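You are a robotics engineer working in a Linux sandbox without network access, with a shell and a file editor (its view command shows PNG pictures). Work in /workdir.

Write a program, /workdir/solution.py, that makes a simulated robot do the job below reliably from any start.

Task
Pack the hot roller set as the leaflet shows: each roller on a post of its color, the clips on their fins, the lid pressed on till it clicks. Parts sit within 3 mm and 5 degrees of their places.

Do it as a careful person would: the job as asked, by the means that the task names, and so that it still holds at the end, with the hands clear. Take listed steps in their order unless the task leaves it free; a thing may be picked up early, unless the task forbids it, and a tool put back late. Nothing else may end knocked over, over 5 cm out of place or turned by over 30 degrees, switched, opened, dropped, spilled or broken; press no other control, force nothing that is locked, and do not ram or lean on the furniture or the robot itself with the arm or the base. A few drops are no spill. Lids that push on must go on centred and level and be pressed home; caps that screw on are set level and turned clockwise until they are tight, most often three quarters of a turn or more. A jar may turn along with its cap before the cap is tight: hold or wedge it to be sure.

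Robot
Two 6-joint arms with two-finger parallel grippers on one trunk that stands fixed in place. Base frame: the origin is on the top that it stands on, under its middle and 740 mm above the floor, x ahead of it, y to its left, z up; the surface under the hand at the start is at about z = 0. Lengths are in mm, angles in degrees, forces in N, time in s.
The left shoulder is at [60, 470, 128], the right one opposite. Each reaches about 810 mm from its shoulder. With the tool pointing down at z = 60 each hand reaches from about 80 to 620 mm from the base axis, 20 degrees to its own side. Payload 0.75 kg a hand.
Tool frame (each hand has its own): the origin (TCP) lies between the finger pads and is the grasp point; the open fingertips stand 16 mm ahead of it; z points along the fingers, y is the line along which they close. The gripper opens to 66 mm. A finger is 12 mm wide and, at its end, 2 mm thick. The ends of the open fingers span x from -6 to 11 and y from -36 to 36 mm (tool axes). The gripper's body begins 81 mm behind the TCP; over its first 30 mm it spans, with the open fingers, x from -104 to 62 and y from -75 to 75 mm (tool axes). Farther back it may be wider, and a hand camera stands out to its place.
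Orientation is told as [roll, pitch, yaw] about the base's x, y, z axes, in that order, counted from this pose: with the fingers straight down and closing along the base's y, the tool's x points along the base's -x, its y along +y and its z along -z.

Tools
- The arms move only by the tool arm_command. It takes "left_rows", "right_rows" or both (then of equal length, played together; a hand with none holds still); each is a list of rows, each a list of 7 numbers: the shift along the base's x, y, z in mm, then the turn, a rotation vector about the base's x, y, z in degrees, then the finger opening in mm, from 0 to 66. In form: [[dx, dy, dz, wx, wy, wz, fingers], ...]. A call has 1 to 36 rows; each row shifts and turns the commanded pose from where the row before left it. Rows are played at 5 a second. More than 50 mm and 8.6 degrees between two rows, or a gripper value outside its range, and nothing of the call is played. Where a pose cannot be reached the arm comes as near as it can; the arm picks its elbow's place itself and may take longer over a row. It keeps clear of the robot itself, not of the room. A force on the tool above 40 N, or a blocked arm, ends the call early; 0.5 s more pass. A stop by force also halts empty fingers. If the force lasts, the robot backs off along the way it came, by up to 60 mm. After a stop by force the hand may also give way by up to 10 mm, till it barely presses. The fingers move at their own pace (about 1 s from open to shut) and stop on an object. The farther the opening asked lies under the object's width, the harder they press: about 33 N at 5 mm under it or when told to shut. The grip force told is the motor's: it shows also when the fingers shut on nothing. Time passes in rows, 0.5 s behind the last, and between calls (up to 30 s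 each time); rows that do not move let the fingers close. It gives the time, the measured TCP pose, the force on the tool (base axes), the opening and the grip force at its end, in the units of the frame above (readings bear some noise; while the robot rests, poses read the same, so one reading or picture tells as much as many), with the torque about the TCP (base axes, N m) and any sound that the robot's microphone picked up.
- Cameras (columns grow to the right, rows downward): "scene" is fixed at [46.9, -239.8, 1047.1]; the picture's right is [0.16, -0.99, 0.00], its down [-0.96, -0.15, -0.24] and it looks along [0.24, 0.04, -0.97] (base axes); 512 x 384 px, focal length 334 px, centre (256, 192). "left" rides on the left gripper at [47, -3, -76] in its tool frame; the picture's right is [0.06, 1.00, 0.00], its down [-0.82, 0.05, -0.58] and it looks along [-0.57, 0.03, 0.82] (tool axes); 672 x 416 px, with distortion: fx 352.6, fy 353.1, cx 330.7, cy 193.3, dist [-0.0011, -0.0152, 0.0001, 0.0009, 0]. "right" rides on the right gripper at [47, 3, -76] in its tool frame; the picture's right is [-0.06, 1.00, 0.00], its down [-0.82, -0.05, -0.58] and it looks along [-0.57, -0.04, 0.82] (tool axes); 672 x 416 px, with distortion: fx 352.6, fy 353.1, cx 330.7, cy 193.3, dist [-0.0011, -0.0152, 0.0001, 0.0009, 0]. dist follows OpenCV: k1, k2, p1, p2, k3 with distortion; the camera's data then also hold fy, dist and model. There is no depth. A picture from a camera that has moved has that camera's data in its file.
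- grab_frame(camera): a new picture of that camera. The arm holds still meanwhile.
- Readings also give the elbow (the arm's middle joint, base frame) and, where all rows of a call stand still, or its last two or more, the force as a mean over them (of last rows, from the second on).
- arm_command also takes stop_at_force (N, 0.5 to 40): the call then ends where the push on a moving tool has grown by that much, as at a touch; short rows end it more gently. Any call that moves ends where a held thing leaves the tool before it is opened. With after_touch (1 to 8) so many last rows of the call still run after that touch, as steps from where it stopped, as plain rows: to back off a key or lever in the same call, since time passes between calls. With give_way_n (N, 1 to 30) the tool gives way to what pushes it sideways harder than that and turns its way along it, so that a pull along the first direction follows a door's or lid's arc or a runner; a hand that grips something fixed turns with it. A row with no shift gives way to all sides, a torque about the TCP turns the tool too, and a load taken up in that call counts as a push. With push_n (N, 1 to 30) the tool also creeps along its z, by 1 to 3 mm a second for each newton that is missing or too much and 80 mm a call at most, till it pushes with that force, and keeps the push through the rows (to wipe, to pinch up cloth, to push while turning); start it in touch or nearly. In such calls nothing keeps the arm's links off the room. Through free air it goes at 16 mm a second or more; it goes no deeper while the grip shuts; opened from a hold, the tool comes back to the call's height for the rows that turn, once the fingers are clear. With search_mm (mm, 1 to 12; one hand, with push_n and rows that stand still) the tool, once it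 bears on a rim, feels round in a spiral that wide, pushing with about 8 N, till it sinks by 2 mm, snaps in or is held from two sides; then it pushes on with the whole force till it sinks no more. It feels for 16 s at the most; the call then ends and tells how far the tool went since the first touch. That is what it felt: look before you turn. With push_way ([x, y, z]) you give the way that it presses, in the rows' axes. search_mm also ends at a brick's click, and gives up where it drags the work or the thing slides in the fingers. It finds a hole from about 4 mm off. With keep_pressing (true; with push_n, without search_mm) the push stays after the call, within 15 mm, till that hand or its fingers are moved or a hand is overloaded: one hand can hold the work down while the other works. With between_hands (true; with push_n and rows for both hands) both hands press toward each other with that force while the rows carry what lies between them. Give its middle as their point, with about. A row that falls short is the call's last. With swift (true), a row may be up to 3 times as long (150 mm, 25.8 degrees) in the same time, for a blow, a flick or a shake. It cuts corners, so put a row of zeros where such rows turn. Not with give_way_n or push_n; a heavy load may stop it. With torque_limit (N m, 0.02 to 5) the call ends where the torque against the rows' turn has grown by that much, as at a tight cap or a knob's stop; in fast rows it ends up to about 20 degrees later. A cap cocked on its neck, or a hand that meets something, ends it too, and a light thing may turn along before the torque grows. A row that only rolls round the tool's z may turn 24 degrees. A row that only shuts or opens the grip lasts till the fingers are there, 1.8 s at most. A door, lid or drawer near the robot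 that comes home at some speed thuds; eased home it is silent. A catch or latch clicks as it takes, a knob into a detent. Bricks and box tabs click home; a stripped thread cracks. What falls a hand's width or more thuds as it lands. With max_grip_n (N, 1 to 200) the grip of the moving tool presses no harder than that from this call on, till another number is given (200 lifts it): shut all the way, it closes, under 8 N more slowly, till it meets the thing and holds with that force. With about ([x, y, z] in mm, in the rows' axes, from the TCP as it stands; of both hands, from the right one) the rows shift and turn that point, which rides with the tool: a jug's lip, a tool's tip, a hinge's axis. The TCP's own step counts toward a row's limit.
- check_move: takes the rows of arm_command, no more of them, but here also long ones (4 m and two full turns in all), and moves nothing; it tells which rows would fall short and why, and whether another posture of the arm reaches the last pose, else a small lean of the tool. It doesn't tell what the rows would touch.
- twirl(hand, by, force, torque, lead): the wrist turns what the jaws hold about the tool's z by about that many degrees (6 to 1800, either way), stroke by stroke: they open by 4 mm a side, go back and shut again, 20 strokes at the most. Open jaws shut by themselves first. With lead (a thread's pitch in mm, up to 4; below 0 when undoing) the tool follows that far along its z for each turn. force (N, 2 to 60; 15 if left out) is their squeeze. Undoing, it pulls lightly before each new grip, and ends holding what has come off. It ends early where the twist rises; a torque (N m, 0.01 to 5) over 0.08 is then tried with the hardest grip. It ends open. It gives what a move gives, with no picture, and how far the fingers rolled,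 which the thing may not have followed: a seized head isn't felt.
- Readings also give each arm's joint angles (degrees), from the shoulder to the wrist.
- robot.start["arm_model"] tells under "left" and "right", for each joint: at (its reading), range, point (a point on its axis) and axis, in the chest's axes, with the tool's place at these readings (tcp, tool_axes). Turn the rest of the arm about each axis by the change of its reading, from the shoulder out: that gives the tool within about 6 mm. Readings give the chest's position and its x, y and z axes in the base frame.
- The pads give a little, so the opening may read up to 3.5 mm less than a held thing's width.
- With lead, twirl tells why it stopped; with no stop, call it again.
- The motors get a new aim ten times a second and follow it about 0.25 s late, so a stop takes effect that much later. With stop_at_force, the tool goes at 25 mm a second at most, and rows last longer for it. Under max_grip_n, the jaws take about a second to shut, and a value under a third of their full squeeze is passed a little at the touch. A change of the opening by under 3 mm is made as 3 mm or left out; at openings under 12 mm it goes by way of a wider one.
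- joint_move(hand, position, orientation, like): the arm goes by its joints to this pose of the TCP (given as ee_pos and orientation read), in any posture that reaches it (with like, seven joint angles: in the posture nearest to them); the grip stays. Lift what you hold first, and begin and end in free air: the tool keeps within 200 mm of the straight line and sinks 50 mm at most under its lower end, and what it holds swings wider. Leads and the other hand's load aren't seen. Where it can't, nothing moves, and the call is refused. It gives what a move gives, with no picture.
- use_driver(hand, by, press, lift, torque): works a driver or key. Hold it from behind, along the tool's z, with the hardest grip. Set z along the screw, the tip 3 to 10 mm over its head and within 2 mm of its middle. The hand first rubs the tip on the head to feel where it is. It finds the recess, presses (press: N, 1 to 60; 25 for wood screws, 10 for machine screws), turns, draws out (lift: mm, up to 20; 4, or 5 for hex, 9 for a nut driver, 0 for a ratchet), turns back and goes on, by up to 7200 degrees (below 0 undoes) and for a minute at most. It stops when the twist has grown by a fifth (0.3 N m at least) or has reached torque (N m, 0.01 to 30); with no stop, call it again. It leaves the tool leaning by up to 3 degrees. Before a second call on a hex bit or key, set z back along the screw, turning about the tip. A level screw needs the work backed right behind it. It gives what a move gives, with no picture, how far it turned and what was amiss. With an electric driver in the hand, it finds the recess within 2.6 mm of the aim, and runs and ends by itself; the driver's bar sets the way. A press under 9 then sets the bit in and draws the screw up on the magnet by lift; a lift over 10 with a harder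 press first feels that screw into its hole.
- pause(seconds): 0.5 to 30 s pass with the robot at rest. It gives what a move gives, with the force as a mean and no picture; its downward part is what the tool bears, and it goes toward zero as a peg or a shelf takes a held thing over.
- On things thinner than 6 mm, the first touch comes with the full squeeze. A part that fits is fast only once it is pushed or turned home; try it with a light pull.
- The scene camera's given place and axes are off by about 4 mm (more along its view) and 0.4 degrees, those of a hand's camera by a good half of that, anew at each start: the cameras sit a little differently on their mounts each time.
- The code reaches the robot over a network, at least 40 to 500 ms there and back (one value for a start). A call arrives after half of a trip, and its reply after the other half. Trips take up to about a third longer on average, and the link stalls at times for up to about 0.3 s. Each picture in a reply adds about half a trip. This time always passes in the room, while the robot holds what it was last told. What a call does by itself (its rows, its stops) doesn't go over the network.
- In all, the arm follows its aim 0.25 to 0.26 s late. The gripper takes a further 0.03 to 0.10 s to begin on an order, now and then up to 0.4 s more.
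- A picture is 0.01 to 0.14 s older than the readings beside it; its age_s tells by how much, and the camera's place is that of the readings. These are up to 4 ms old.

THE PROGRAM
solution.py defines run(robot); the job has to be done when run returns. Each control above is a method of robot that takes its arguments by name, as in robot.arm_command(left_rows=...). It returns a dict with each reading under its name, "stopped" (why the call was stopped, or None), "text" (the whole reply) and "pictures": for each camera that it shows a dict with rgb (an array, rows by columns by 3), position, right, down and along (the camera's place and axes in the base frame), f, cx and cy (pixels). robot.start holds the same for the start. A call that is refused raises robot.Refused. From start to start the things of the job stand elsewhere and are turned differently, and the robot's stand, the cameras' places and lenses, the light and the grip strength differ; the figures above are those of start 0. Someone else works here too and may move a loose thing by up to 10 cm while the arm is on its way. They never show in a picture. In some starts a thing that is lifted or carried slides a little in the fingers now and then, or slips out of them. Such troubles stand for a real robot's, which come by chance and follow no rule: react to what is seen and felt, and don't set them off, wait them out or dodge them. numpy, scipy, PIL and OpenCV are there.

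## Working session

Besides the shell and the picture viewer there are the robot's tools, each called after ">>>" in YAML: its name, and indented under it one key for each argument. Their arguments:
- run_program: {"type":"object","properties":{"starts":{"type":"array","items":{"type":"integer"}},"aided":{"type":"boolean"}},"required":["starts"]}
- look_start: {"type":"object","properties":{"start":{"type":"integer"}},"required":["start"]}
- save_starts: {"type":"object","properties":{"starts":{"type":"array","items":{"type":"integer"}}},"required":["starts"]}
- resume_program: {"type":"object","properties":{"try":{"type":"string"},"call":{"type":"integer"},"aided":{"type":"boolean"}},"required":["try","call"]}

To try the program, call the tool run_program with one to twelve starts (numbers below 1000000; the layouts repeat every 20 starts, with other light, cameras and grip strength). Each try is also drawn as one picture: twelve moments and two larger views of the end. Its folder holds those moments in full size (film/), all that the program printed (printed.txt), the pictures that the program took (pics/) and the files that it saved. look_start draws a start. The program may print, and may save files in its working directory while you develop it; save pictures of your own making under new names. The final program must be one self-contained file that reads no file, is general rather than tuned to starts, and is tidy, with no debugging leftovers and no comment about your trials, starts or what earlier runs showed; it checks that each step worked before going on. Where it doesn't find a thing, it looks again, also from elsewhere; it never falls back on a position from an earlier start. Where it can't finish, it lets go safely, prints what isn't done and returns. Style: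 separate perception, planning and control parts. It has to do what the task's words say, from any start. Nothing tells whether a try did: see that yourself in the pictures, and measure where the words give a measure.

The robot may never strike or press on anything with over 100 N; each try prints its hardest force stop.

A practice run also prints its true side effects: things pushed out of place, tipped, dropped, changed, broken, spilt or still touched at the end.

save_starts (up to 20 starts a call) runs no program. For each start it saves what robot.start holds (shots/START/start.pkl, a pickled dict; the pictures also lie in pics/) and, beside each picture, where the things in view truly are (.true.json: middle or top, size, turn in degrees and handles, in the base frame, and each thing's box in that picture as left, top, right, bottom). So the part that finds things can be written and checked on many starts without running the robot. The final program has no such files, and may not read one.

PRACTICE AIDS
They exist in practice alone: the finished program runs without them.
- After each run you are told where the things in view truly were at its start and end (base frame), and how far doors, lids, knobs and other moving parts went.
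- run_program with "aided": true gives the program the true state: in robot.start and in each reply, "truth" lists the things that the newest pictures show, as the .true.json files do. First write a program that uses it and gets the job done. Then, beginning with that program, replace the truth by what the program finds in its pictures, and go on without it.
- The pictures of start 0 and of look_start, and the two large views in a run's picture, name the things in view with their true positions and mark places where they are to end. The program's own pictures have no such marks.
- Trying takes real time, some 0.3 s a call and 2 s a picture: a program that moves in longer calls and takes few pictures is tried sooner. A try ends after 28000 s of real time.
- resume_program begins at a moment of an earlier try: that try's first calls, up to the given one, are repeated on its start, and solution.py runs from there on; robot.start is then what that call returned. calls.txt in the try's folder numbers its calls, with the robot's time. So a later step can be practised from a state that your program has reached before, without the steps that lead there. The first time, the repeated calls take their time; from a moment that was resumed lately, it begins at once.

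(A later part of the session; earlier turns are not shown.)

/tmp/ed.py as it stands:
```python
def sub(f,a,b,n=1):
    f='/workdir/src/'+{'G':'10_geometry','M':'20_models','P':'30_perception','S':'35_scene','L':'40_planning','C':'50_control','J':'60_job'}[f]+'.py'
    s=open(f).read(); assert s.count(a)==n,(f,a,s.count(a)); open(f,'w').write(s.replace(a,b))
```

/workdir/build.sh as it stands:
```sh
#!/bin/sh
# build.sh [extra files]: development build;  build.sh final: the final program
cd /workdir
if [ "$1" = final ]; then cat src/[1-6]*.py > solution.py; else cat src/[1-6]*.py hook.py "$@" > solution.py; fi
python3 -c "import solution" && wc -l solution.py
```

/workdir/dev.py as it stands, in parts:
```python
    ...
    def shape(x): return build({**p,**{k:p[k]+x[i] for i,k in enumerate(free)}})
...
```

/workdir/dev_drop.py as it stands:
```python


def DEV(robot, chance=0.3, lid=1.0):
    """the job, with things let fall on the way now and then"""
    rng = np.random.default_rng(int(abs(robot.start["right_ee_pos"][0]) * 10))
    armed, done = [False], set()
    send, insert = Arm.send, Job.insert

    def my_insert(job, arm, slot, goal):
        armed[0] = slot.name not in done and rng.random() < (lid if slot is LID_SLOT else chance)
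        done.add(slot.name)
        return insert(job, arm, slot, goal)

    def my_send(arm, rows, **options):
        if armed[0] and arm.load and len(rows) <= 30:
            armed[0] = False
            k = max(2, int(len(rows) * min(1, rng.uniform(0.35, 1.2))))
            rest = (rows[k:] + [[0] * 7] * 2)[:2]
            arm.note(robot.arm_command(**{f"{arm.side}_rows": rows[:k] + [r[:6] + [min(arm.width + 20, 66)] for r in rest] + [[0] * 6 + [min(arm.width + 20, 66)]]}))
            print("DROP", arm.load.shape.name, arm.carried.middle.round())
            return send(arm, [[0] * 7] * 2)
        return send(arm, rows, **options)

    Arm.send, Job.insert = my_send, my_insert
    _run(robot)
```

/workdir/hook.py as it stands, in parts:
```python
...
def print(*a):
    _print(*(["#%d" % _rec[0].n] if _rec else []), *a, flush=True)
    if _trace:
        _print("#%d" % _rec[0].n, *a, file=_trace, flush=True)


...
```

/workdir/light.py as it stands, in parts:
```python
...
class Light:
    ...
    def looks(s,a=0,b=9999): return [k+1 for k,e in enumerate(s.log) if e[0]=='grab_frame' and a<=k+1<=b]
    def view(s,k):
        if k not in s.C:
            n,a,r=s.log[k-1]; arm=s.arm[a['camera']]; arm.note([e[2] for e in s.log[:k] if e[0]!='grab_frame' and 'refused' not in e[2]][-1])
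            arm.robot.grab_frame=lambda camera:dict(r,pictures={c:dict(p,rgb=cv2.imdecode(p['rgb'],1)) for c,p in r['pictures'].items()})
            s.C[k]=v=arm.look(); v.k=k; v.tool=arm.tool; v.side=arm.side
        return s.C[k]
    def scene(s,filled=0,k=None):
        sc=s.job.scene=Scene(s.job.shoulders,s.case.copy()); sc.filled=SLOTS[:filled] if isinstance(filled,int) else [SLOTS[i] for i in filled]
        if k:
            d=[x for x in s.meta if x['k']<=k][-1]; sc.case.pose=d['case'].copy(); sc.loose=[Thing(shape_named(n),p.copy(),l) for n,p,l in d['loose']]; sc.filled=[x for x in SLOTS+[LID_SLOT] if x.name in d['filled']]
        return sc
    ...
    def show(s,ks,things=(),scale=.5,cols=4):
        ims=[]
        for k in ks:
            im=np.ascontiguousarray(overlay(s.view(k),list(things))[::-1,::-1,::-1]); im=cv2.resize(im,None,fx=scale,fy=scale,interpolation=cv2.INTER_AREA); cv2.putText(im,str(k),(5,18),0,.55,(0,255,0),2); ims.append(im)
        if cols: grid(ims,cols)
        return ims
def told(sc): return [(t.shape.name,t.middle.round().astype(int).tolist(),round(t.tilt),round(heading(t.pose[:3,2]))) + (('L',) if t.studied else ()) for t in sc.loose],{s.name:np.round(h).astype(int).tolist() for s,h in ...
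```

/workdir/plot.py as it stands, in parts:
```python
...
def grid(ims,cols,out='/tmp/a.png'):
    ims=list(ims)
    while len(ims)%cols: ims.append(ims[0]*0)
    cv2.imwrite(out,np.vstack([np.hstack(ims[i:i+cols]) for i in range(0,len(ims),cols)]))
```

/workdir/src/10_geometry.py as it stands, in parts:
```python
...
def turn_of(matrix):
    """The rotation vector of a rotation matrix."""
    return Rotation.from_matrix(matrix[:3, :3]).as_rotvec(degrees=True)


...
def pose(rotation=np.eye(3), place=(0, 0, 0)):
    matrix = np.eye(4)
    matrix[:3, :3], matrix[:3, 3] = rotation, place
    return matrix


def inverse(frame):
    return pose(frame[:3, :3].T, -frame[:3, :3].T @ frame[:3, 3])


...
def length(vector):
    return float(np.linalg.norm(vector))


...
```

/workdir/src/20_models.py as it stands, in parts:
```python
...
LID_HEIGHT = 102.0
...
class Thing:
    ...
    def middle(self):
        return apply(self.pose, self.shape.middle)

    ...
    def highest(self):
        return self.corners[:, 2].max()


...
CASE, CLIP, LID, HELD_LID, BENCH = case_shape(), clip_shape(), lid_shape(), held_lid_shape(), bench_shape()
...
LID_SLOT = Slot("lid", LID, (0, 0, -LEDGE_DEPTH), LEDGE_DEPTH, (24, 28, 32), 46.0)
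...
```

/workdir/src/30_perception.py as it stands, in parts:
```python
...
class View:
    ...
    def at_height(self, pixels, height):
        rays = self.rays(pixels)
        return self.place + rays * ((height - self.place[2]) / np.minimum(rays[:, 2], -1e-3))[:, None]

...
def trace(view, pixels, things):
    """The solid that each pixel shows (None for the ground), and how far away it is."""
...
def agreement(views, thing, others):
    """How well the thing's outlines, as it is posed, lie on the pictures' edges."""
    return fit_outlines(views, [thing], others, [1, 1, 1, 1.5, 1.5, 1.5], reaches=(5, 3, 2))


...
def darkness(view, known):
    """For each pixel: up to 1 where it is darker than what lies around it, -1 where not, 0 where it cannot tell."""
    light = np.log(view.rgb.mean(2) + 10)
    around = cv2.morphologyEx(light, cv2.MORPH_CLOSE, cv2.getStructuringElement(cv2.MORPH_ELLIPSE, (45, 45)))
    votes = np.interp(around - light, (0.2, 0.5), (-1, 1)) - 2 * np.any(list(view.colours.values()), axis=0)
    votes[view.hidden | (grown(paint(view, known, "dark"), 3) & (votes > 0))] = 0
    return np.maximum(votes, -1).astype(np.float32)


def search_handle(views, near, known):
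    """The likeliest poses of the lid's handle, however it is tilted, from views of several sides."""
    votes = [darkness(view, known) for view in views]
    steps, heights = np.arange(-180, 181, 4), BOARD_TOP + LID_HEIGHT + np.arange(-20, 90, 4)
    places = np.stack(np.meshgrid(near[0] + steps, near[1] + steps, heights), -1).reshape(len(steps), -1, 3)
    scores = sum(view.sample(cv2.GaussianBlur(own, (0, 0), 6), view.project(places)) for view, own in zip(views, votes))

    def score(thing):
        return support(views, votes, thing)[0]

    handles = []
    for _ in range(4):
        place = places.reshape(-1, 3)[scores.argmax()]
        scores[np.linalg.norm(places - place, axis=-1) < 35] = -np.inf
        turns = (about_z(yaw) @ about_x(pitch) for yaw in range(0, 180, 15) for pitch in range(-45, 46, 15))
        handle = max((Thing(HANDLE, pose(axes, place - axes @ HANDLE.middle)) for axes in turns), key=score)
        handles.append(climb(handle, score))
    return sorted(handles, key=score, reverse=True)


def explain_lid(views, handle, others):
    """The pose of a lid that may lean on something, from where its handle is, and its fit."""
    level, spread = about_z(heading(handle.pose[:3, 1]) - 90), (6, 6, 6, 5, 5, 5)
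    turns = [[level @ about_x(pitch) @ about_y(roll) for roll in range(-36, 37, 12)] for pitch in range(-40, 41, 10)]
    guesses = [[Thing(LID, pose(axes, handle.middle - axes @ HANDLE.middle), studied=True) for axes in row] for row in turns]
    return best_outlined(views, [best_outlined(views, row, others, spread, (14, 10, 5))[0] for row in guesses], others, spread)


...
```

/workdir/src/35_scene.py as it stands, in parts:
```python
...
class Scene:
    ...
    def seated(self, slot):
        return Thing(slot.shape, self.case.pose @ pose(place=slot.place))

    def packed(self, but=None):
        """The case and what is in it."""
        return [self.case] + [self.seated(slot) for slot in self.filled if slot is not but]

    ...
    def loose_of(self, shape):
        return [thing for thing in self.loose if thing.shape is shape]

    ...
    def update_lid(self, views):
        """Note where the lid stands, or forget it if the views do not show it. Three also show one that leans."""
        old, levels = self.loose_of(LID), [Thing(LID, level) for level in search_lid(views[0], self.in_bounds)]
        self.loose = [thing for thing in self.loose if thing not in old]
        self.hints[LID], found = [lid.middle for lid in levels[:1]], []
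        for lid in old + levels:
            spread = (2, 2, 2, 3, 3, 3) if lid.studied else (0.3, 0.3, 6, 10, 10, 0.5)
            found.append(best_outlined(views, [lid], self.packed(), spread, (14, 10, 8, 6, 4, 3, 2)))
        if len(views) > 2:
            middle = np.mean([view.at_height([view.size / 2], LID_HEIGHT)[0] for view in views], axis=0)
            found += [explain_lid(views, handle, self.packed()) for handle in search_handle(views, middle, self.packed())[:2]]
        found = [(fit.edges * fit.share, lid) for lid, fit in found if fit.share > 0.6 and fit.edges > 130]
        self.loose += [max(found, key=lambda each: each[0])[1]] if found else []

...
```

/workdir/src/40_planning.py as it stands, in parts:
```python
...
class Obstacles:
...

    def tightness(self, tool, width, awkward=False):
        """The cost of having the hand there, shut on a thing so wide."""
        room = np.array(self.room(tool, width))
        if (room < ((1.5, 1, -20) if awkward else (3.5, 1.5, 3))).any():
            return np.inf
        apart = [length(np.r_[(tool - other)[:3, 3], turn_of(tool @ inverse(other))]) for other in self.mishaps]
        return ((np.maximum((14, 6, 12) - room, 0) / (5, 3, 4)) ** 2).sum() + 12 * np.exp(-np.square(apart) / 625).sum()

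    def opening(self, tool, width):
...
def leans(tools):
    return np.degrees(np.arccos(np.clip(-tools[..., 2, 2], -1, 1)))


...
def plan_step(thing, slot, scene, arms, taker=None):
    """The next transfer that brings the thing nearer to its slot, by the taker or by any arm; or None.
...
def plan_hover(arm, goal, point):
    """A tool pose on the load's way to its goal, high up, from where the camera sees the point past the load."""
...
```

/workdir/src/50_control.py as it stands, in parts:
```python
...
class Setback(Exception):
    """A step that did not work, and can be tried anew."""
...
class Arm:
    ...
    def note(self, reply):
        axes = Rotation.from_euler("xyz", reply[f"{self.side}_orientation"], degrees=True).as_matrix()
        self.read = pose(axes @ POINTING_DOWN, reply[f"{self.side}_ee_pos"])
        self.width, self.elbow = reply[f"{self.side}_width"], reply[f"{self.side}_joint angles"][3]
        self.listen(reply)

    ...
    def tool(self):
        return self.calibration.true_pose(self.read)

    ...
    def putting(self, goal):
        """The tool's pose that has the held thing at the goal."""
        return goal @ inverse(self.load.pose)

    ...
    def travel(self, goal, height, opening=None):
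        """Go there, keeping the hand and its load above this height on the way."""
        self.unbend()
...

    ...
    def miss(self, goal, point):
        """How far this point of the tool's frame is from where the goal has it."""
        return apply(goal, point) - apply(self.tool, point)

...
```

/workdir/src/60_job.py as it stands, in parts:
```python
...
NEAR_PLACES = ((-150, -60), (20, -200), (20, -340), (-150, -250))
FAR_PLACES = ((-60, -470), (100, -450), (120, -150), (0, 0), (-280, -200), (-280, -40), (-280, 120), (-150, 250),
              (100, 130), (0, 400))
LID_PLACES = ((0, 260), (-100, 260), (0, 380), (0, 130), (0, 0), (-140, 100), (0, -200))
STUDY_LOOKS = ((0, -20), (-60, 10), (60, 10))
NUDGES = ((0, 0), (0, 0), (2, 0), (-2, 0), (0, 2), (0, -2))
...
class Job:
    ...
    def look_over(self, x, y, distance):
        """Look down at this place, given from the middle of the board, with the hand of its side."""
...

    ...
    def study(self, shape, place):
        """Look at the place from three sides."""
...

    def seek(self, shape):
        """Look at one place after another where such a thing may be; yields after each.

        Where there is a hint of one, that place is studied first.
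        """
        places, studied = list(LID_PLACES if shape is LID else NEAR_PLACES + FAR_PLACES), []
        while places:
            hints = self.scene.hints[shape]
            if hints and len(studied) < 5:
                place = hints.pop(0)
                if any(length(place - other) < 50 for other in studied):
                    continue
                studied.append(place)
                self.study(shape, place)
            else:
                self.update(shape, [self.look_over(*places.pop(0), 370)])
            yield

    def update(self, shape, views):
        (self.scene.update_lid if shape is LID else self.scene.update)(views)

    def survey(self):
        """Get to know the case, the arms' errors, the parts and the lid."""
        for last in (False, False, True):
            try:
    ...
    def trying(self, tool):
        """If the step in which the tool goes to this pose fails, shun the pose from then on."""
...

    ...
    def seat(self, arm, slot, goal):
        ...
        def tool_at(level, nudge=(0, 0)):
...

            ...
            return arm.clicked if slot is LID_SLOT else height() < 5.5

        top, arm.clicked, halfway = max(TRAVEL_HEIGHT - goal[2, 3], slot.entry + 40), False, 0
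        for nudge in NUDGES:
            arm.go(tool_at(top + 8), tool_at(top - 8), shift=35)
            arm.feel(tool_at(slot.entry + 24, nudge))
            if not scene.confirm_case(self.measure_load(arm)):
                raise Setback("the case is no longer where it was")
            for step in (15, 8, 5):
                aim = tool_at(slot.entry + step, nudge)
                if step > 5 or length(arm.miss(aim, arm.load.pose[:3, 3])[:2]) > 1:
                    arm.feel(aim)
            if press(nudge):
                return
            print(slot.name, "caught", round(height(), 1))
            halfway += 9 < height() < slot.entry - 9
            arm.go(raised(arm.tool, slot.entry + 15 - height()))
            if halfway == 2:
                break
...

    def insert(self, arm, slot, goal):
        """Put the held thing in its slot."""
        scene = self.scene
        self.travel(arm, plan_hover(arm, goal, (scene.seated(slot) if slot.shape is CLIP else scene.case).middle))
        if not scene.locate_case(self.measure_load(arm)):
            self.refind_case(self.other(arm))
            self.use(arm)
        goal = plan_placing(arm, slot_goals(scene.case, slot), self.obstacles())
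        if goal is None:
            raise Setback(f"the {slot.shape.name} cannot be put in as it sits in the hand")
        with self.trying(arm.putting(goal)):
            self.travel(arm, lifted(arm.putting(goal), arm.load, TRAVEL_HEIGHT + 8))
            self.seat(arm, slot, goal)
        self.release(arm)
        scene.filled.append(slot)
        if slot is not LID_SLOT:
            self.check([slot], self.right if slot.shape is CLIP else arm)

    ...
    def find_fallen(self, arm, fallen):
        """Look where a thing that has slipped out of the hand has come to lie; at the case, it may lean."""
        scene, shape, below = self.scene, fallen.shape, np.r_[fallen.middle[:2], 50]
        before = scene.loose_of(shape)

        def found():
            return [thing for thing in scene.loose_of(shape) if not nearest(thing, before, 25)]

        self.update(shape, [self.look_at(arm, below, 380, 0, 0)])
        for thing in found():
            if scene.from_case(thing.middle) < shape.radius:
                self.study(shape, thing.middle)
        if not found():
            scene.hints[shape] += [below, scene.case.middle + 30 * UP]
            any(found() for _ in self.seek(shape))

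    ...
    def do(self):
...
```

```bash
cd /workdir && cat > /tmp/q3.py <<'EOF'
exec(open('/workdir/light.py').read())
def calls2(l,a,b):
    for k in range(a,b+1):
        n,args,r=l.log[k-1]
        if n=='grab_frame': print(k,'look',r.get('heard') or ''); continue
        h='left' if 'left_rows' in args else 'right'; arm=l.arm[h]; arm.note(r); rows=np.array(args[h+'_rows'])
        print(k,h[0],len(rows),'dz',rows[:,2].sum().round(1),'F',args.get('stop_at_force'),'tcp',arm.tool[:3,3].round(1),'f',np.round(r[h+'_ft_force']),(r['stopped'] or '')[:25],r.get('heard') or '')
if __name__=='__main__':
    l=Light(sys.argv[1]); calls2(l,int(sys.argv[2]),int(sys.argv[3]))
EOF
python3 /tmp/q3.py 019_start178 402 438; python3 /tmp/q3.py 019_start180 425 441;  python3 /tmp/q3.py 019_start169 380 386
```

```text
402 l 8 dz 4.5 F None tcp [362.5 -35.  245.2] f [-2.  4. -4.]  
403 l 2 dz 8.1 F None tcp [365.2 -30.4 233.4] f [ 4. -6. -2.]  
404 l 13 dz -80.1 F 9 tcp [363.6 -30.2 180.1] f [ 0. -0. -2.]  
405 look 
406 l 4 dz -0.6 F 9 tcp [362.8 -26.6 167.6] f [ 2. -3. -3.]  
407 l 3 dz -13.7 F 9 tcp [363.2 -27.7 167.3] f [ 0.  0. -2.]  
408 l 19 dz -68.1 F 24 tcp [368.7 -28.  151.3] f [-1.  2.  3.] stopped in row 13 (left h 
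409 l 17 dz -73.4 F 28 tcp [369.8 -28.8 149.9] f [-1.  2.  4.] stopped in row 10 (left h 
410 l 18 dz -78.3 F 32 tcp [369.9 -30.2 148.7] f [-1.  3.  4.] stopped in row 14 (left h 
411 l 3 dz 36.3 F None tcp [367.9 -29.4 157.1] f [-0. -0. -6.]  
412 l 5 dz 65.1 F None tcp [366.9 -28.2 239.3] f [ 2. -2. -3.]  
413 l 14 dz -80.9 F 9 tcp [362.8 -28.  174.1] f [-0.  0. -3.]  
414 look 
415 l 4 dz 16.9 F 9 tcp [363.  -30.6 163. ] f [ 4. -4. -3.]  
416 l 2 dz -2.3 F 9 tcp [364.3 -29.6 162.8] f [ 3. -4. -2.]  
417 l 19 dz -90.8 F 24 tcp [369.  -29.4 148.5] f [-1.  2.  5.] stopped in row 14 (left h 
418 l 17 dz -72.9 F 28 tcp [369.4 -30.2 147.9] f [-1.  3.  4.] stopped in row 10 (left h 
419 l 18 dz -78.6 F 32 tcp [369.8 -31.1 147.3] f [-1.  3.  4.] stopped in row 12 (left h 
420 l 3 dz 35.3 F None tcp [366.9 -30.1 152.4] f [ 0. -2. -5.]  
421 l 6 dz 49.7 F None tcp [366.3 -30.6 230.3] f [ 1. -2. -1.]  
422 l 13 dz -57.0 F 9 tcp [367.3 -28.9 178.9] f [-0.  0. -2.]  
423 look 
424 l 5 dz -12.7 F 9 tcp [366.4 -31.2 166.4] f [-0. -0. -2.]  
425 l 4 dz -8.3 F 9 tcp [366.7 -30.6 158.8] f [-0.  1. -2.]  
426 l 18 dz -65.2 F 24 tcp [369.6 -30.9 147.1] f [-1.  2.  4.] stopped in row 12 (left h 
427 l 17 dz -72.8 F 28 tcp [369.9 -31.1 146.5] f [-1.  1.  4.] stopped in row 9 (left ha 
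428 l 18 dz -78.5 F 32 tcp [370.4 -32.5 145.8] f [-3.  2.  3.] stopped in row 14 (left h 
429 l 3 dz 35.7 F None tcp [368.3 -33.1 151.4] f [-1. -2. -6.]  
430 l 6 dz 57.8 F None tcp [366.2 -30.  233.3] f [ 2. -3. -2.]  
431 l 14 dz -67.1 F 9 tcp [361.4 -30.5 175.9] f [ 0.  1. -2.]  
432 look 
433 l 5 dz -10.9 F 9 tcp [362.1 -31.5 165.9] f [ 1.  0. -1.]  
434 l 4 dz -8.1 F 9 tcp [363.4 -31.2 158.5] f [ 0. -1. -2.]  
435 l 19 dz -64.6 F 24 tcp [365.3 -32.4 141.7] f [-1. -1. -2.] stopped in row 13 (left h snap
436 l 2 dz 0.0 F None tcp [364.7 -31.6 141.5] f [-2.  2. -1.]  
437 l 4 dz 45.9 F None tcp [364.7 -33.5 168.8] f [ 1.  0. -2.]  
438 l 17 dz 66.9 F None tcp [299.4 471.6 260.1] f [4. 0. 1.]  
425 l 5 dz -11.2 F 9 tcp [361.2 -31.5 167.9] f [ 0. -0. -1.]  
426 l 3 dz -6.4 F 9 tcp [360.4 -31.9 161.4] f [ 1.  0. -2.]  
427 l 2 dz -2.1 F 9 tcp [361.  -33.5 157.7] f [-0.  1. -2.]  
428 l 17 dz -60.0 F 24 tcp [360.9 -36.8 149.1] f [-1.  1.  1.] stopped in row 12 (left h 
429 l 17 dz -73.0 F 28 tcp [361.6 -39.  148.7] f [-0. -0.  0.] stopped in row 10 (left h 
430 l 18 dz -79.0 F 32 tcp [362.1 -39.9 148.4] f [-0. -1.  0.] stopped in row 11 (left h 
431 l 3 dz 35.4 F None tcp [361.2 -39.6 157.5] f [ 0.  1. -5.]  
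432 l 5 dz 61.3 F None tcp [360.5 -34.8 233.2] f [ 3. -3. -2.]  
433 l 14 dz -75.0 F 9 tcp [361.1 -33.  174. ] f [ 0. -1. -1.]  
434 look 
435 l 5 dz 16.1 F 9 tcp [361.3 -30.8 165.3] f [ 3. -4. -4.]  
436 l 3 dz -14.7 F 9 tcp [358.7 -34.5 161.2] f [ 2. -3. -3.]  
437 l 3 dz -17.3 F 9 tcp [360.3 -31.6 158.6] f [-0.  1. -3.]  
438 l 18 dz -61.2 F 24 tcp [361.5 -30.4 145. ] f [ 1. -4. -5.] stopped in row 11 (left h snap
439 l 2 dz 0.0 F None tcp [361.  -29.7 146.1] f [-2.  3. -0.]  
440 l 3 dz 40.9 F None tcp [360.3 -32.9 167.8] f [-0.  0. -2.]  
441 l 17 dz 68.7 F None tcp [297.1 469.  261.8] f [ 3. -1.  1.]  
380 l 14 dz -66.3 F 9 tcp [359.7 -80.  177.9] f [ 3. -4. -2.]  
381 look 
382 l 4 dz -17.2 F 9 tcp [361. -77. 171.] f [ 3. -2. -2.]  
383 l 3 dz -9.7 F 9 tcp [360.8 -77.2 168.8] f [ 1. -1. -1.]  
384 l 20 dz -68.9 F 24 tcp [360.3 -76.5 147.9] f [-2.  3. -1.] stopped in row 15 (left h snap
385 l 2 dz 0.0 F None tcp [360.5 -76.4 147.8] f [-1.  1. -0.]  
386 l 3 dz 41.2 F None tcp [359.7 -77.1 170.4] f [-1.  1. -3.]  
```

```bash
cd /workdir && cat > /tmp/e1.py <<'EOF'
exec(open('/tmp/ed.py').read())
sub('L','''    def tightness(self, tool, width, awkward=False):
        """The cost of having the hand there, shut on a thing so wide."""
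        room = np.array(self.room(tool, width))
        if (room < ((1.5, 1, -20) if awkward else (3.5, 1.5, 3))).any():
            return np.inf
        apart = [length(np.r_[(tool - other)[:3, 3], turn_of(tool @ inverse(other))]) for other in self.mishaps]
        return ((np.maximum((14, 6, 12) - room, 0) / (5, 3, 4)) ** 2).sum() + 12 * np.exp(-np.square(apart) / 625).sum()
''','''    def tightness(self, tool, width, cramped=True):
        """The cost of having the hand there, shut on a thing so wide. Where it may be cramped, less room will do."""
        room = np.array(self.room(tool, width))
        if (room < ((0.5, 1, -20) if cramped else (3.5, 1.5, 3))).any():
            return np.inf
        apart = [length(np.r_[(tool - other)[:3, 3], turn_of(tool @ inverse(other))]) for other in self.mishaps]
        return (((np.maximum((14, 6, 12) - room, 0) / (5, 3, 4)) ** 2).sum() + 2 * max(3.5 - room[0], 0) ** 2
                + 12 * np.exp(-np.square(apart) / 625).sum())
''')
sub('J','''            for step in (15, 8, 5):
                aim = tool_at(slot.entry + step, nudge)
                if step > 5 or length(arm.miss(aim, arm.load.pose[:3, 3])[:2]) > 1:''','''            for step in (15, 8, 5, 5):
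                aim = tool_at(slot.entry + step, nudge)
                if step > 5 or length(arm.miss(aim, arm.load.pose[:3, 3]) * [1, 1, 0.2]) > 1.2:''')
sub('J','''        if goal is None:
            raise Setback(f"the {slot.shape.name} cannot be put in as it sits in the hand")
        with self.trying(arm.putting(goal)):
''','''        with self.trying(arm.putting(planned if goal is None else goal)):
            if goal is None:
                raise Setback(f"the {slot.shape.name} cannot be put in as it sits in the hand")
''')
sub('J','''    def insert(self, arm, slot, goal):''','''    def insert(self, arm, slot, planned):''')
sub('J','self.travel(arm, plan_hover(arm, goal, (scene.seated(slot)','self.travel(arm, plan_hover(arm, planned, (scene.seated(slot)')
EOF
python3 /tmp/e1.py; awk -F'[-# ]' '{n=($1==""?$2:$1)} n>=1010 && n<=1110' runs/019_start164/trace.txt | cut -c1-150; cat > /tmp/q1.py <<'EOF'
exec(open('/workdir/light.py').read())
l=Light('019_start164'); ks=l.looks(1053,1110); l.show(ks[:12])
EOF
python3 /tmp/q1.py
```

```text
#1014 DROP lid [363. 195. 201.]
1013-1015 insert(left lid [361,69,44]) !the lid slipped out of the hand
#1015 lid: the lid slipped out of the hand
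1019-1019 update(lid [v])  |  h{'lid': ['[548,-152,60]']}
1026-1026 update(lid [v,v,v])  |  h{'lid': ['[395,-45,60]']}
1032-1032 update(lid [v,v,v])  |  h{'lid': ['[370,-70,60]']}
1035-1035 update(lid [v])  |  h{'lid': ['[380,335,60]']}
1041-1041 update(lid [v,v,v])  | lid[345,181,98]t19L h{'lid': ['[440,320,60]']}
1017-1041 find_fallen(left lid[363,195,200]t1) 
1041-1041 choose(lid) <l3 lid[345,181,98]t19L lean 8>23 w15 SLOT>
1043-1043 update(lid [v])  | lid[343,182,100]t18L h{'lid': ['[355,188,60]']}
1045-1045 update(lid [v,v])  | lid[344,182,98]t19L h{'lid': ['[355,188,60]']}
1041-1045 inspect(<l3 lid[345,181,98]t19L lean 8>23 w15 SLOT> lid) <l3 lid[344,182,98]t19L lean 9>23 w15 SLOT>
1045-1051 pick(<l3 lid[344,182,98]t20L lean 8>23 w15 SLOT>) 
#1052 DROP lid [358. 215. 202.]
1051-1053 insert(left lid [361,69,44]) !the lid slipped out of the hand
#1053 lid: the lid slipped out of the hand
1057-1057 update(lid [v])  |  h{'lid': ['[545,-148,60]']}
1064-1064 update(lid [v,v,v])  |  h{'lid': ['[392,-45,60]']}
1070-1070 update(lid [v,v,v])  |  h{'lid': ['[370,-70,60]']}
1073-1073 update(lid [v])  |  h{'lid': ['[540,60,60]']}
1079-1079 update(lid [v,v,v])  |  h{'lid': ['[538,50,60]']}
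1081-1081 update(lid [v])  |  h{'lid': ['[502,80,60]']}
1083-1083 update(lid [v])  |  h{'lid': ['[368,460,60]']}
1089-1089 update(lid [v,v,v])  |  h{'lid': ['[358,440,60]']}
1091-1091 update(lid [v])  |  h{'lid': ['[538,-142,60]']}
1093-1093 update(lid [v])  |  h{'lid': ['[375,22,60]']}
1100-1100 update(lid [v,v,v])  |  h{'lid': ['[362,-62,60]']}
1103-1103 update(lid [v])  |  h{'lid': ['[255,-190,60]']}
1106-1106 update(lid [v])  |  h{'lid': ['[365,-80,60]']}
1055-1106 find_fallen(left lid[358,215,202]t3) 
1106-1156 choose(lid) !no lid is within reach
```

View /tmp/a.png

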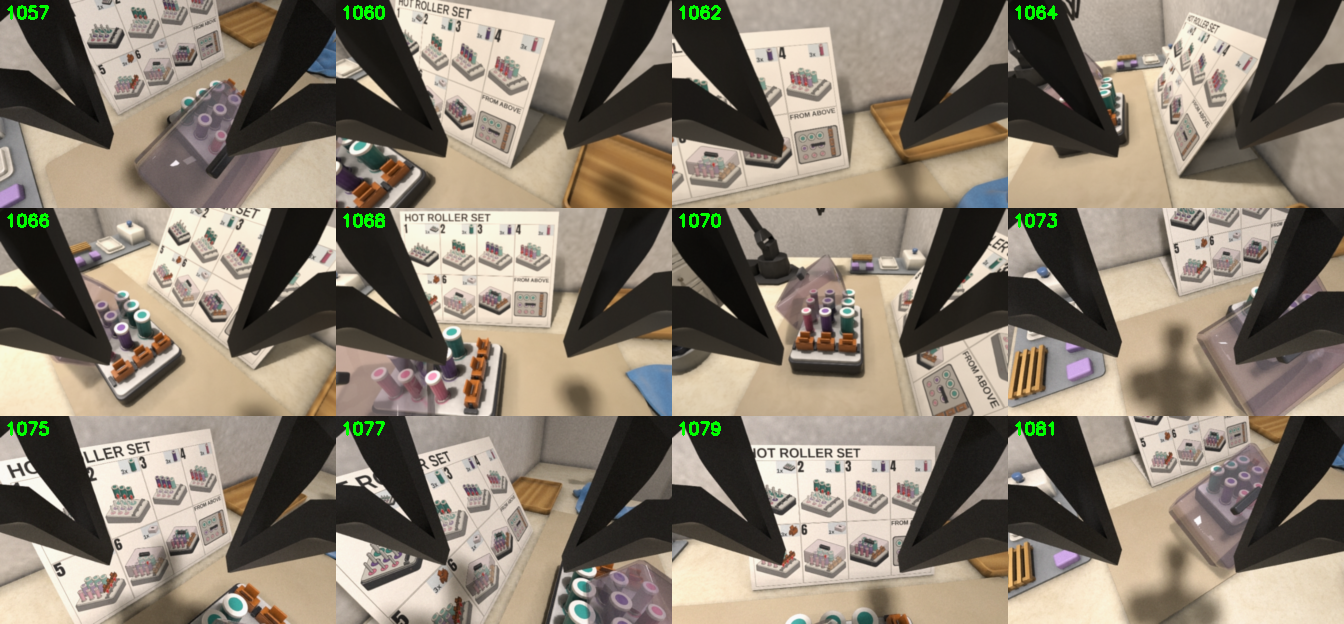

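```bash
cd /workdir && cat > /tmp/e2.py <<'EOF'
exec(open('/tmp/ed.py').read())
sub('S','''        self.hints[LID], found = [lid.middle for lid in levels[:1]], []
''','''        found = []
''')
sub('P','for roll in range(-36, 37, 12)]','for roll in range(-48, 49, 12)]')
sub('P','BOARD_TOP + LID_HEIGHT + np.arange(-20, 90, 4)','BOARD_TOP + LID_HEIGHT + np.arange(-28, 90, 4)')
a=open('/workdir/src/60_job.py').read()
i=a.index('    def seek(self'); j=a.index('    def update(self')
a=a[:i]+'''    def seek(self, shape):
        """Look at one place after another where such a thing may be; yields after each.

        Where there is a hint of one, that place is studied first; the case is studied last.
        """
        scene, studied = self.scene, []

        def follow_hints(most):
            while scene.hints[shape] and len(studied) < most:
                place = scene.hints[shape].pop(0)
                if all(length(place - other) > 50 for other in studied):
                    studied.append(place)
                    with suppress(Setback):
                        self.study(shape, place)
                    yield

        for x, y in LID_PLACES if shape is LID else NEAR_PLACES + FAR_PLACES:
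            yield from follow_hints(5)
            self.update(shape, [self.look_over(x, y, 370)])
            yield
        scene.hints[shape] += [scene.case.middle + [x, y, 30] for x, y in (AROUND_CASE if shape is LID else [(0, 0)])]
        yield from follow_hints(9)

'''+a[j:]
open('/workdir/src/60_job.py','w').write(a)
sub('J','STUDY_LOOKS =','AROUND_CASE = ((0, 120), (-90, 70), (0, 0), (70, 80), (0, -110))\nSTUDY_LOOKS =')
sub('J','np.r_[fallen.middle[:2], 50]','np.r_[fallen.middle[:2], 40 + shape.middle[2]]')
sub('J','''        scene, shape, below = self.scene, fallen.shape, np.r_[fallen.middle[:2], 40 + shape.middle[2]]
        before = scene.loose_of(shape)
''','''        scene, shape = self.scene, fallen.shape
        before, below = scene.loose_of(shape), np.r_[fallen.middle[:2], 30 + shape.middle[2]]
''')
EOF
python3 /tmp/e2.py; cat > /tmp/q9.py <<'EOF'
exec(open('/workdir/light.py').read())
import time
ims=[]
_el=explain_lid
def explain_lid(*a):
    t,f=_el(*a); print('   handle',a[1].middle.round(),'lean?',t.middle.round(),round(t.tilt,1),f.edges,round(f.share,2)); T.append(t); return t,f
l=Light('019_start164')
for ks in ((1057,1081,1091),(1057,1073,1070),(1081,1093,1091)):
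    sc=l.scene(12); t0=time.time(); T=[]; sc.update_lid([l.view(k) for k in ks]); print(ks,*told(sc),round(time.time()-t0))
    ims+=l.show(ks,sc.loose or T[:1],.4,0)
    if sc.loose:
        p=plan_step(sc.loose[0],LID_SLOT,sc,l.job.arms); print('  plan',p and (p.arm.side,round(p.cost),p.slot and 'slot',leans(p.thing.pose@p.grip).round(),sc.loose[0].highest.round()))
grid(ims[:6],3)
EOF
python3 /tmp/q9.py; for n in 161 162 169 170 171 172 175 177 178 180; do grep -h "pick(.*lid" runs/019_start$n/trace.txt | sed 's/.*lid/lid/; s/ w15.*//' | tr '\n' ';'; grep -c refind runs/019_start$n/trace.txt; done
```

```text
   handle [378. 120. 119.] lean? [392. 107.  73.] 17.4 170 0.31
   handle [389. 100. 100.] lean? [388. 111.  65.] 11.8 155 0.34
(1057, 1081, 1091) [] {} 15
   handle [284.  44. 104.] lean? [308.  55.  92.] 31.6 122 0.39
   handle [567. 277. 135.] lean? [593. 252. 112.] 58.9 163 0.43
(1057, 1073, 1070) [] {} 12
   handle [543.  28.  83.] lean? [546.  19.  46.] 10.3 162 0.37
   handle [520.  39. 107.] lean? [533.  54.  69.] 29.5 158 0.37
(1081, 1093, 1091) [] {} 15
lid[377,236,59]t1 lean 35>36;lid[339,224,59]t0 lean 35>35;lid[355,197,59]t0 lean 35>34;0
lid[334,343,61]t0 lean 20>20;lid[339,333,61]t0 lean 20>20;lid[391,241,108]t31L lean 10>21;0
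lid[383,211,59]t1 lean 45>45;lid[383,207,59]t1 lean 45>45;lid[363,155,59]t1 lean 45>44;0
lid[393,267,60]t0 lean 25>25;lid[389,254,60]t0 lean 25>25;lid[389,254,60]t0 lean 25>25;0
lid[377,355,61]t1 lean 20>20;lid[372,225,91]t8L lean 25>18;lid[373,224,91]t8L lean 25>18;0
lid[406,197,60]t0 lean 45>45;lid[373,165,60]t1 lean 45>44;lid[371,168,60]t1 lean 45>44;0
lid[352,278,60]t1 lean 35>35;lid[358,201,60]t0 lean 35>35;lid[356,194,60]t0 lean 35>35;0
lid[358,308,60]t1 lean 20>21;lid[380,192,106]t31L lean 10>21;lid[408,189,93]t18L lean 33>22;0
lid[361,207,60]t0 lean 40>40;lid[323,231,61]t0 lean 40>40;lid[325,232,61]t0 lean 40>40;0
lid[352,192,61]t1 lean 35>36;lid[357,195,60]t0 lean 40>40;lid[356,195,61]t0 lean 40>40;0
```

```bash
cd /workdir && cat > /tmp/e2.py <<'EOF'
exec(open('/tmp/ed.py').read())
sub('S','''        if len(views) > 2:
            middle = np.mean([view.at_height([view.size / 2], LID_HEIGHT)[0] for view in views], axis=0)
            found += [explain_lid(views, handle, self.packed()) for handle in search_handle(views, middle, self.packed())[:2]]
''','''        for handle in search_handle(views, self.case.middle, self.packed())[:2] if len(views) > 2 else []:
            found.append(explain_lid(views, handle, self.packed()))
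''')
sub('P','np.arange(-180, 181, 4)','np.arange(-240, 241, 4)')
sub('P','''"""The likeliest poses of the lid's handle, however it is tilted, from views of several sides."""''','''"""The likeliest poses of the lid's handle near this place, however it is tilted, from views of several sides."""''')
EOF
python3 /tmp/e2.py; python3 /tmp/q9.py
```

```text
   handle [383. 110. 111.] lean? [386. 112.  66.] 12.8 148 0.33
   handle [395.  92.  89.] lean? [403.  70.  58.] 21.1 136 0.34
(1057, 1081, 1091) [] {} 15
   handle [574. 276. 135.] lean? [600. 249. 104.] 37.4 166 0.44
   handle [160. 269. 186.] lean? [148. 277. 146.] 31.6 67 0.29
(1057, 1073, 1070) [] {} 11
   handle [544.  27.  83.] lean? [546.  20.  46.] 10.2 160 0.37
   handle [531.  36.  95.] lean? [528.  53.  63.] 19.4 173 0.39
(1081, 1093, 1091) [] {} 16
```

View /tmp/a.png

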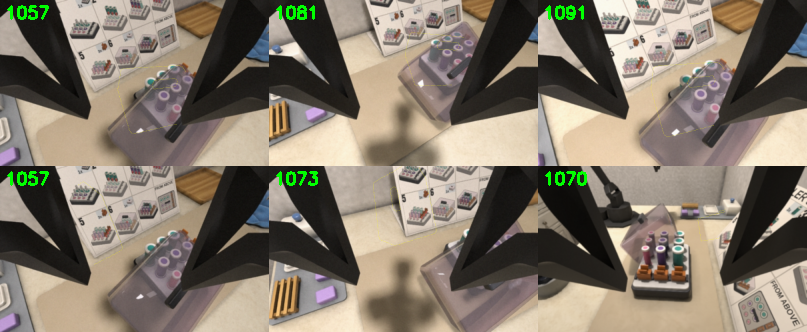

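```bash
cd /workdir && cat > /tmp/e2.py <<'EOF'
exec(open('/tmp/ed.py').read())
sub('P','''    light = np.log(view.rgb.mean(2) + 10)
    around =''','''    light = np.log(view.rgb.mean(2) + 10)
    light[view.hidden] = np.percentile(light[~view.hidden], 25)
    around =''')
EOF
python3 /tmp/e2.py; python3 /tmp/q9.py; cat > /tmp/q10.py <<'EOF'
exec(open('/workdir/light.py').read())
import re
for n in (162,164,171,177):
    l=Light(f'019_start{n}'); tr=open(f'/workdir/runs/019_start{n}/trace.txt').read().splitlines()
    for line in tr:
        m=re.match(r'(\d+)-\d+ update\(lid \[v,v,v\]\).*\| (lid\S*)',line)
        if m:
            k=int(m[1]); ks=l.looks(0,k)[-3:]; sc=l.scene(12); sc.update_lid([l.view(k) for k in ks]); print(n,ks,m[2],told(sc)[0],[round(agreement([l.view(k)],t,sc.packed()).share,2) for k in ks for t in sc.loose])
EOF
python3 /tmp/q10.py;  grep -h -A6 "^#308" runs/019_start175/trace.txt | cut -c1-150 | head -3; awk -F'[-# ]' '{n=($1==""?$2:$1)} n>=284 && n<=345' runs/019_start175/trace.txt | grep -v doubt | cut -c1-170;  python3 /tmp/q3.py 019_start175 298 306
```

```text
   handle [383. 111. 110.] lean? [411.  99.  82.] 43.0 174 0.32
   handle [395.  92.  89.] lean? [403.  70.  58.] 21.1 136 0.34
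(1057, 1081, 1091) [] {} 14
   handle [165. 256. 191.] lean? [196. 262. 171.] 50.2 81 0.22
   handle [151. 285. 181.] lean? [156. 278. 145.] 14.3 61 0.28
(1057, 1073, 1070) [] {} 10
   handle [544.  27.  83.] lean? [546.  20.  46.] 10.2 160 0.37
   handle [531.  36.  95.] lean? [528.  53.  63.] 19.4 173 0.39
(1081, 1093, 1091) [] {} 15
162 [509, 511, 513] lid[390,241,108]t31L [('lid', [390, 241, 108], 31, 91, 'L')] [0.81, 0.78, 0.68]
164 [1037, 1039, 1041] lid[345,181,98]t19L [('lid', [344, 181, 98], 19, 112, 'L')] [0.89, 0.85, 0.94]
171 [471, 473, 475] lid[370,226,92]t9L [('lid', [370, 226, 92], 9, 62, 'L')] [0.84, 0.82, 0.81]
171 [493, 495, 497] lid[370,226,92]t9L [('lid', [370, 226, 92], 9, 61, 'L')] [0.81, 0.81, 0.8]
177 [511, 513, 515] lid[379,191,105]t31L [('lid', [379, 191, 105], 31, 86, 'L')] [0.8, 0.89, 0.73]
177 [533, 535, 537] lid[406,189,94]t19L [('lid', [406, 189, 94], 19, 27, 'L')] [0.84, 0.86, 0.73]
#308 doubt [('clip 1', -1)]
#310 doubt [('clip 1', -2)]
#312 doubt [('clip 1', -3)]
285-285 update(clip [v])  | lid[351,279,61]t0 clip[385,-327,29]t0 clip[251,-257,28]t3 clip[182,-240,19]t14 h{'clip': ['[194,-237,25]', '[194,-237,25]'], 'lid': ['[365,125
287-287 update(clip [v,v])  | lid[351,279,61]t0 clip[385,-327,28]t1 clip[251,-257,28]t3 clip[182,-240,19]t14 h{'clip': ['[194,-237,25]', '[194,-237,25]'], 'lid': ['[365,1
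287-293 pick(<r2 clip[385,-327,29]t1 lean 1>0 w22 SLOT>) 
296-304 seat(right clip 1 [354,-98,53]) 
314-314 update(clip [v])  | lid[351,279,61]t0 clip[358,-96,73]t12 clip[251,-257,28]t3 clip[182,-240,19]t14 h{'clip': ['[194,-237,25]', '[194,-237,25]'], 'lid': ['[365,125
306-314 check([clip 1] right) !the clip does not sit right
293-314 insert(right clip 1 [355,-98,51]) !the clip does not sit right
#314 clip 1: the clip does not sit right
314-314 choose(clip 1) <r4 clip[358,-96,73]t12 lean 2>12 w22 SLOT>
316-316 update(clip [v])  | lid[351,279,61]t0 clip[357,-96,72]t12 clip[251,-257,28]t3 clip[182,-240,19]t14 h{'clip': ['[194,-237,25]', '[194,-237,25]'], 'lid': ['[365,125
318-318 update(clip [v,v])  | lid[351,279,61]t0 clip[356,-97,75]t12 clip[251,-257,28]t3 clip[182,-240,19]t14 h{'clip': ['[194,-237,25]', '[194,-237,25]'], 'lid': ['[365,1
314-318 inspect(<r4 clip[358,-96,73]t12 lean 2>12 w22 SLOT> clip 1) <r4 clip[356,-97,75]t12 lean 1>12 w22 SLOT>
318-324 pick(<r4 clip[356,-97,75]t12 lean 0>12 w22 SLOT>) 
327-333 seat(right clip 1 [354,-98,53]) 
335-337 check([clip 1] right) 
324-337 insert(right clip 1 [355,-97,52]) 
337-337 choose(clip 2) <r3 clip[251,-257,28]t3 lean 10>9 w22 SLOT>
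339-339 update(clip [v])  | lid[351,279,61]t0 clip[172,-239,20]t15 clip[250,-259,28]t0 h{'lid': ['[365,125,60]']}
341-341 update(clip [v,v])  | lid[351,279,61]t0 clip[250,-258,28]t0 clip[172,-239,20]t15 h{'lid': ['[365,125,60]']}
337-341 inspect(<r3 clip[251,-257,28]t3 lean 10>9 w22 SLOT> clip 2) <r3 clip[250,-258,28]t0 lean 10>10 w22 SLOT>
341-347 pick(<r3 clip[249,-258,28]t0 lean 10>10 w22 SLOT>) 
298 r 9 dz -36.1 F 9 tcp [359.3 -97.9 128.2] f [0. 0. 2.]  
299 look 
300 r 4 dz -8.8 F 9 tcp [357.7 -98.6 118.6] f [ 0. -0.  1.]  
301 r 3 dz -3.6 F 9 tcp [356.6 -98.  111.9] f [2. 1. 2.]  
302 r 19 dz -69.7 F 19 tcp [355.4 -98.6  97.7] f [-2. -2. -1.] stopped in row 9 (right h 
303 r 17 dz -72.7 F 25 tcp [359.8 -97.4  91.2] f [ 0. -1.  8.] stopped in row 8 (right h 
304 r 17 dz -72.8 F 29 tcp [360.2 -97.5  91.1] f [ 0. -0.  2.] stopped in row 7 (right h 
305 r 2 dz 0.0 F None tcp [360.  -97.9  91.5] f [-2. -3. -1.]  
306 r 5 dz 62.7 F None tcp [359.6 -99.3 138.8] f [ 1. -1. -2.]  
```

```bash
cd /workdir && rm -rf old/src_020 && cp -r src old/src_020 && sed -i 's/chance=0.3, lid=1.0/chance=0.27, lid=0.0/' dev_drop.py && ./build.sh dev_drop.py
```

```text
2256 solution.py
```

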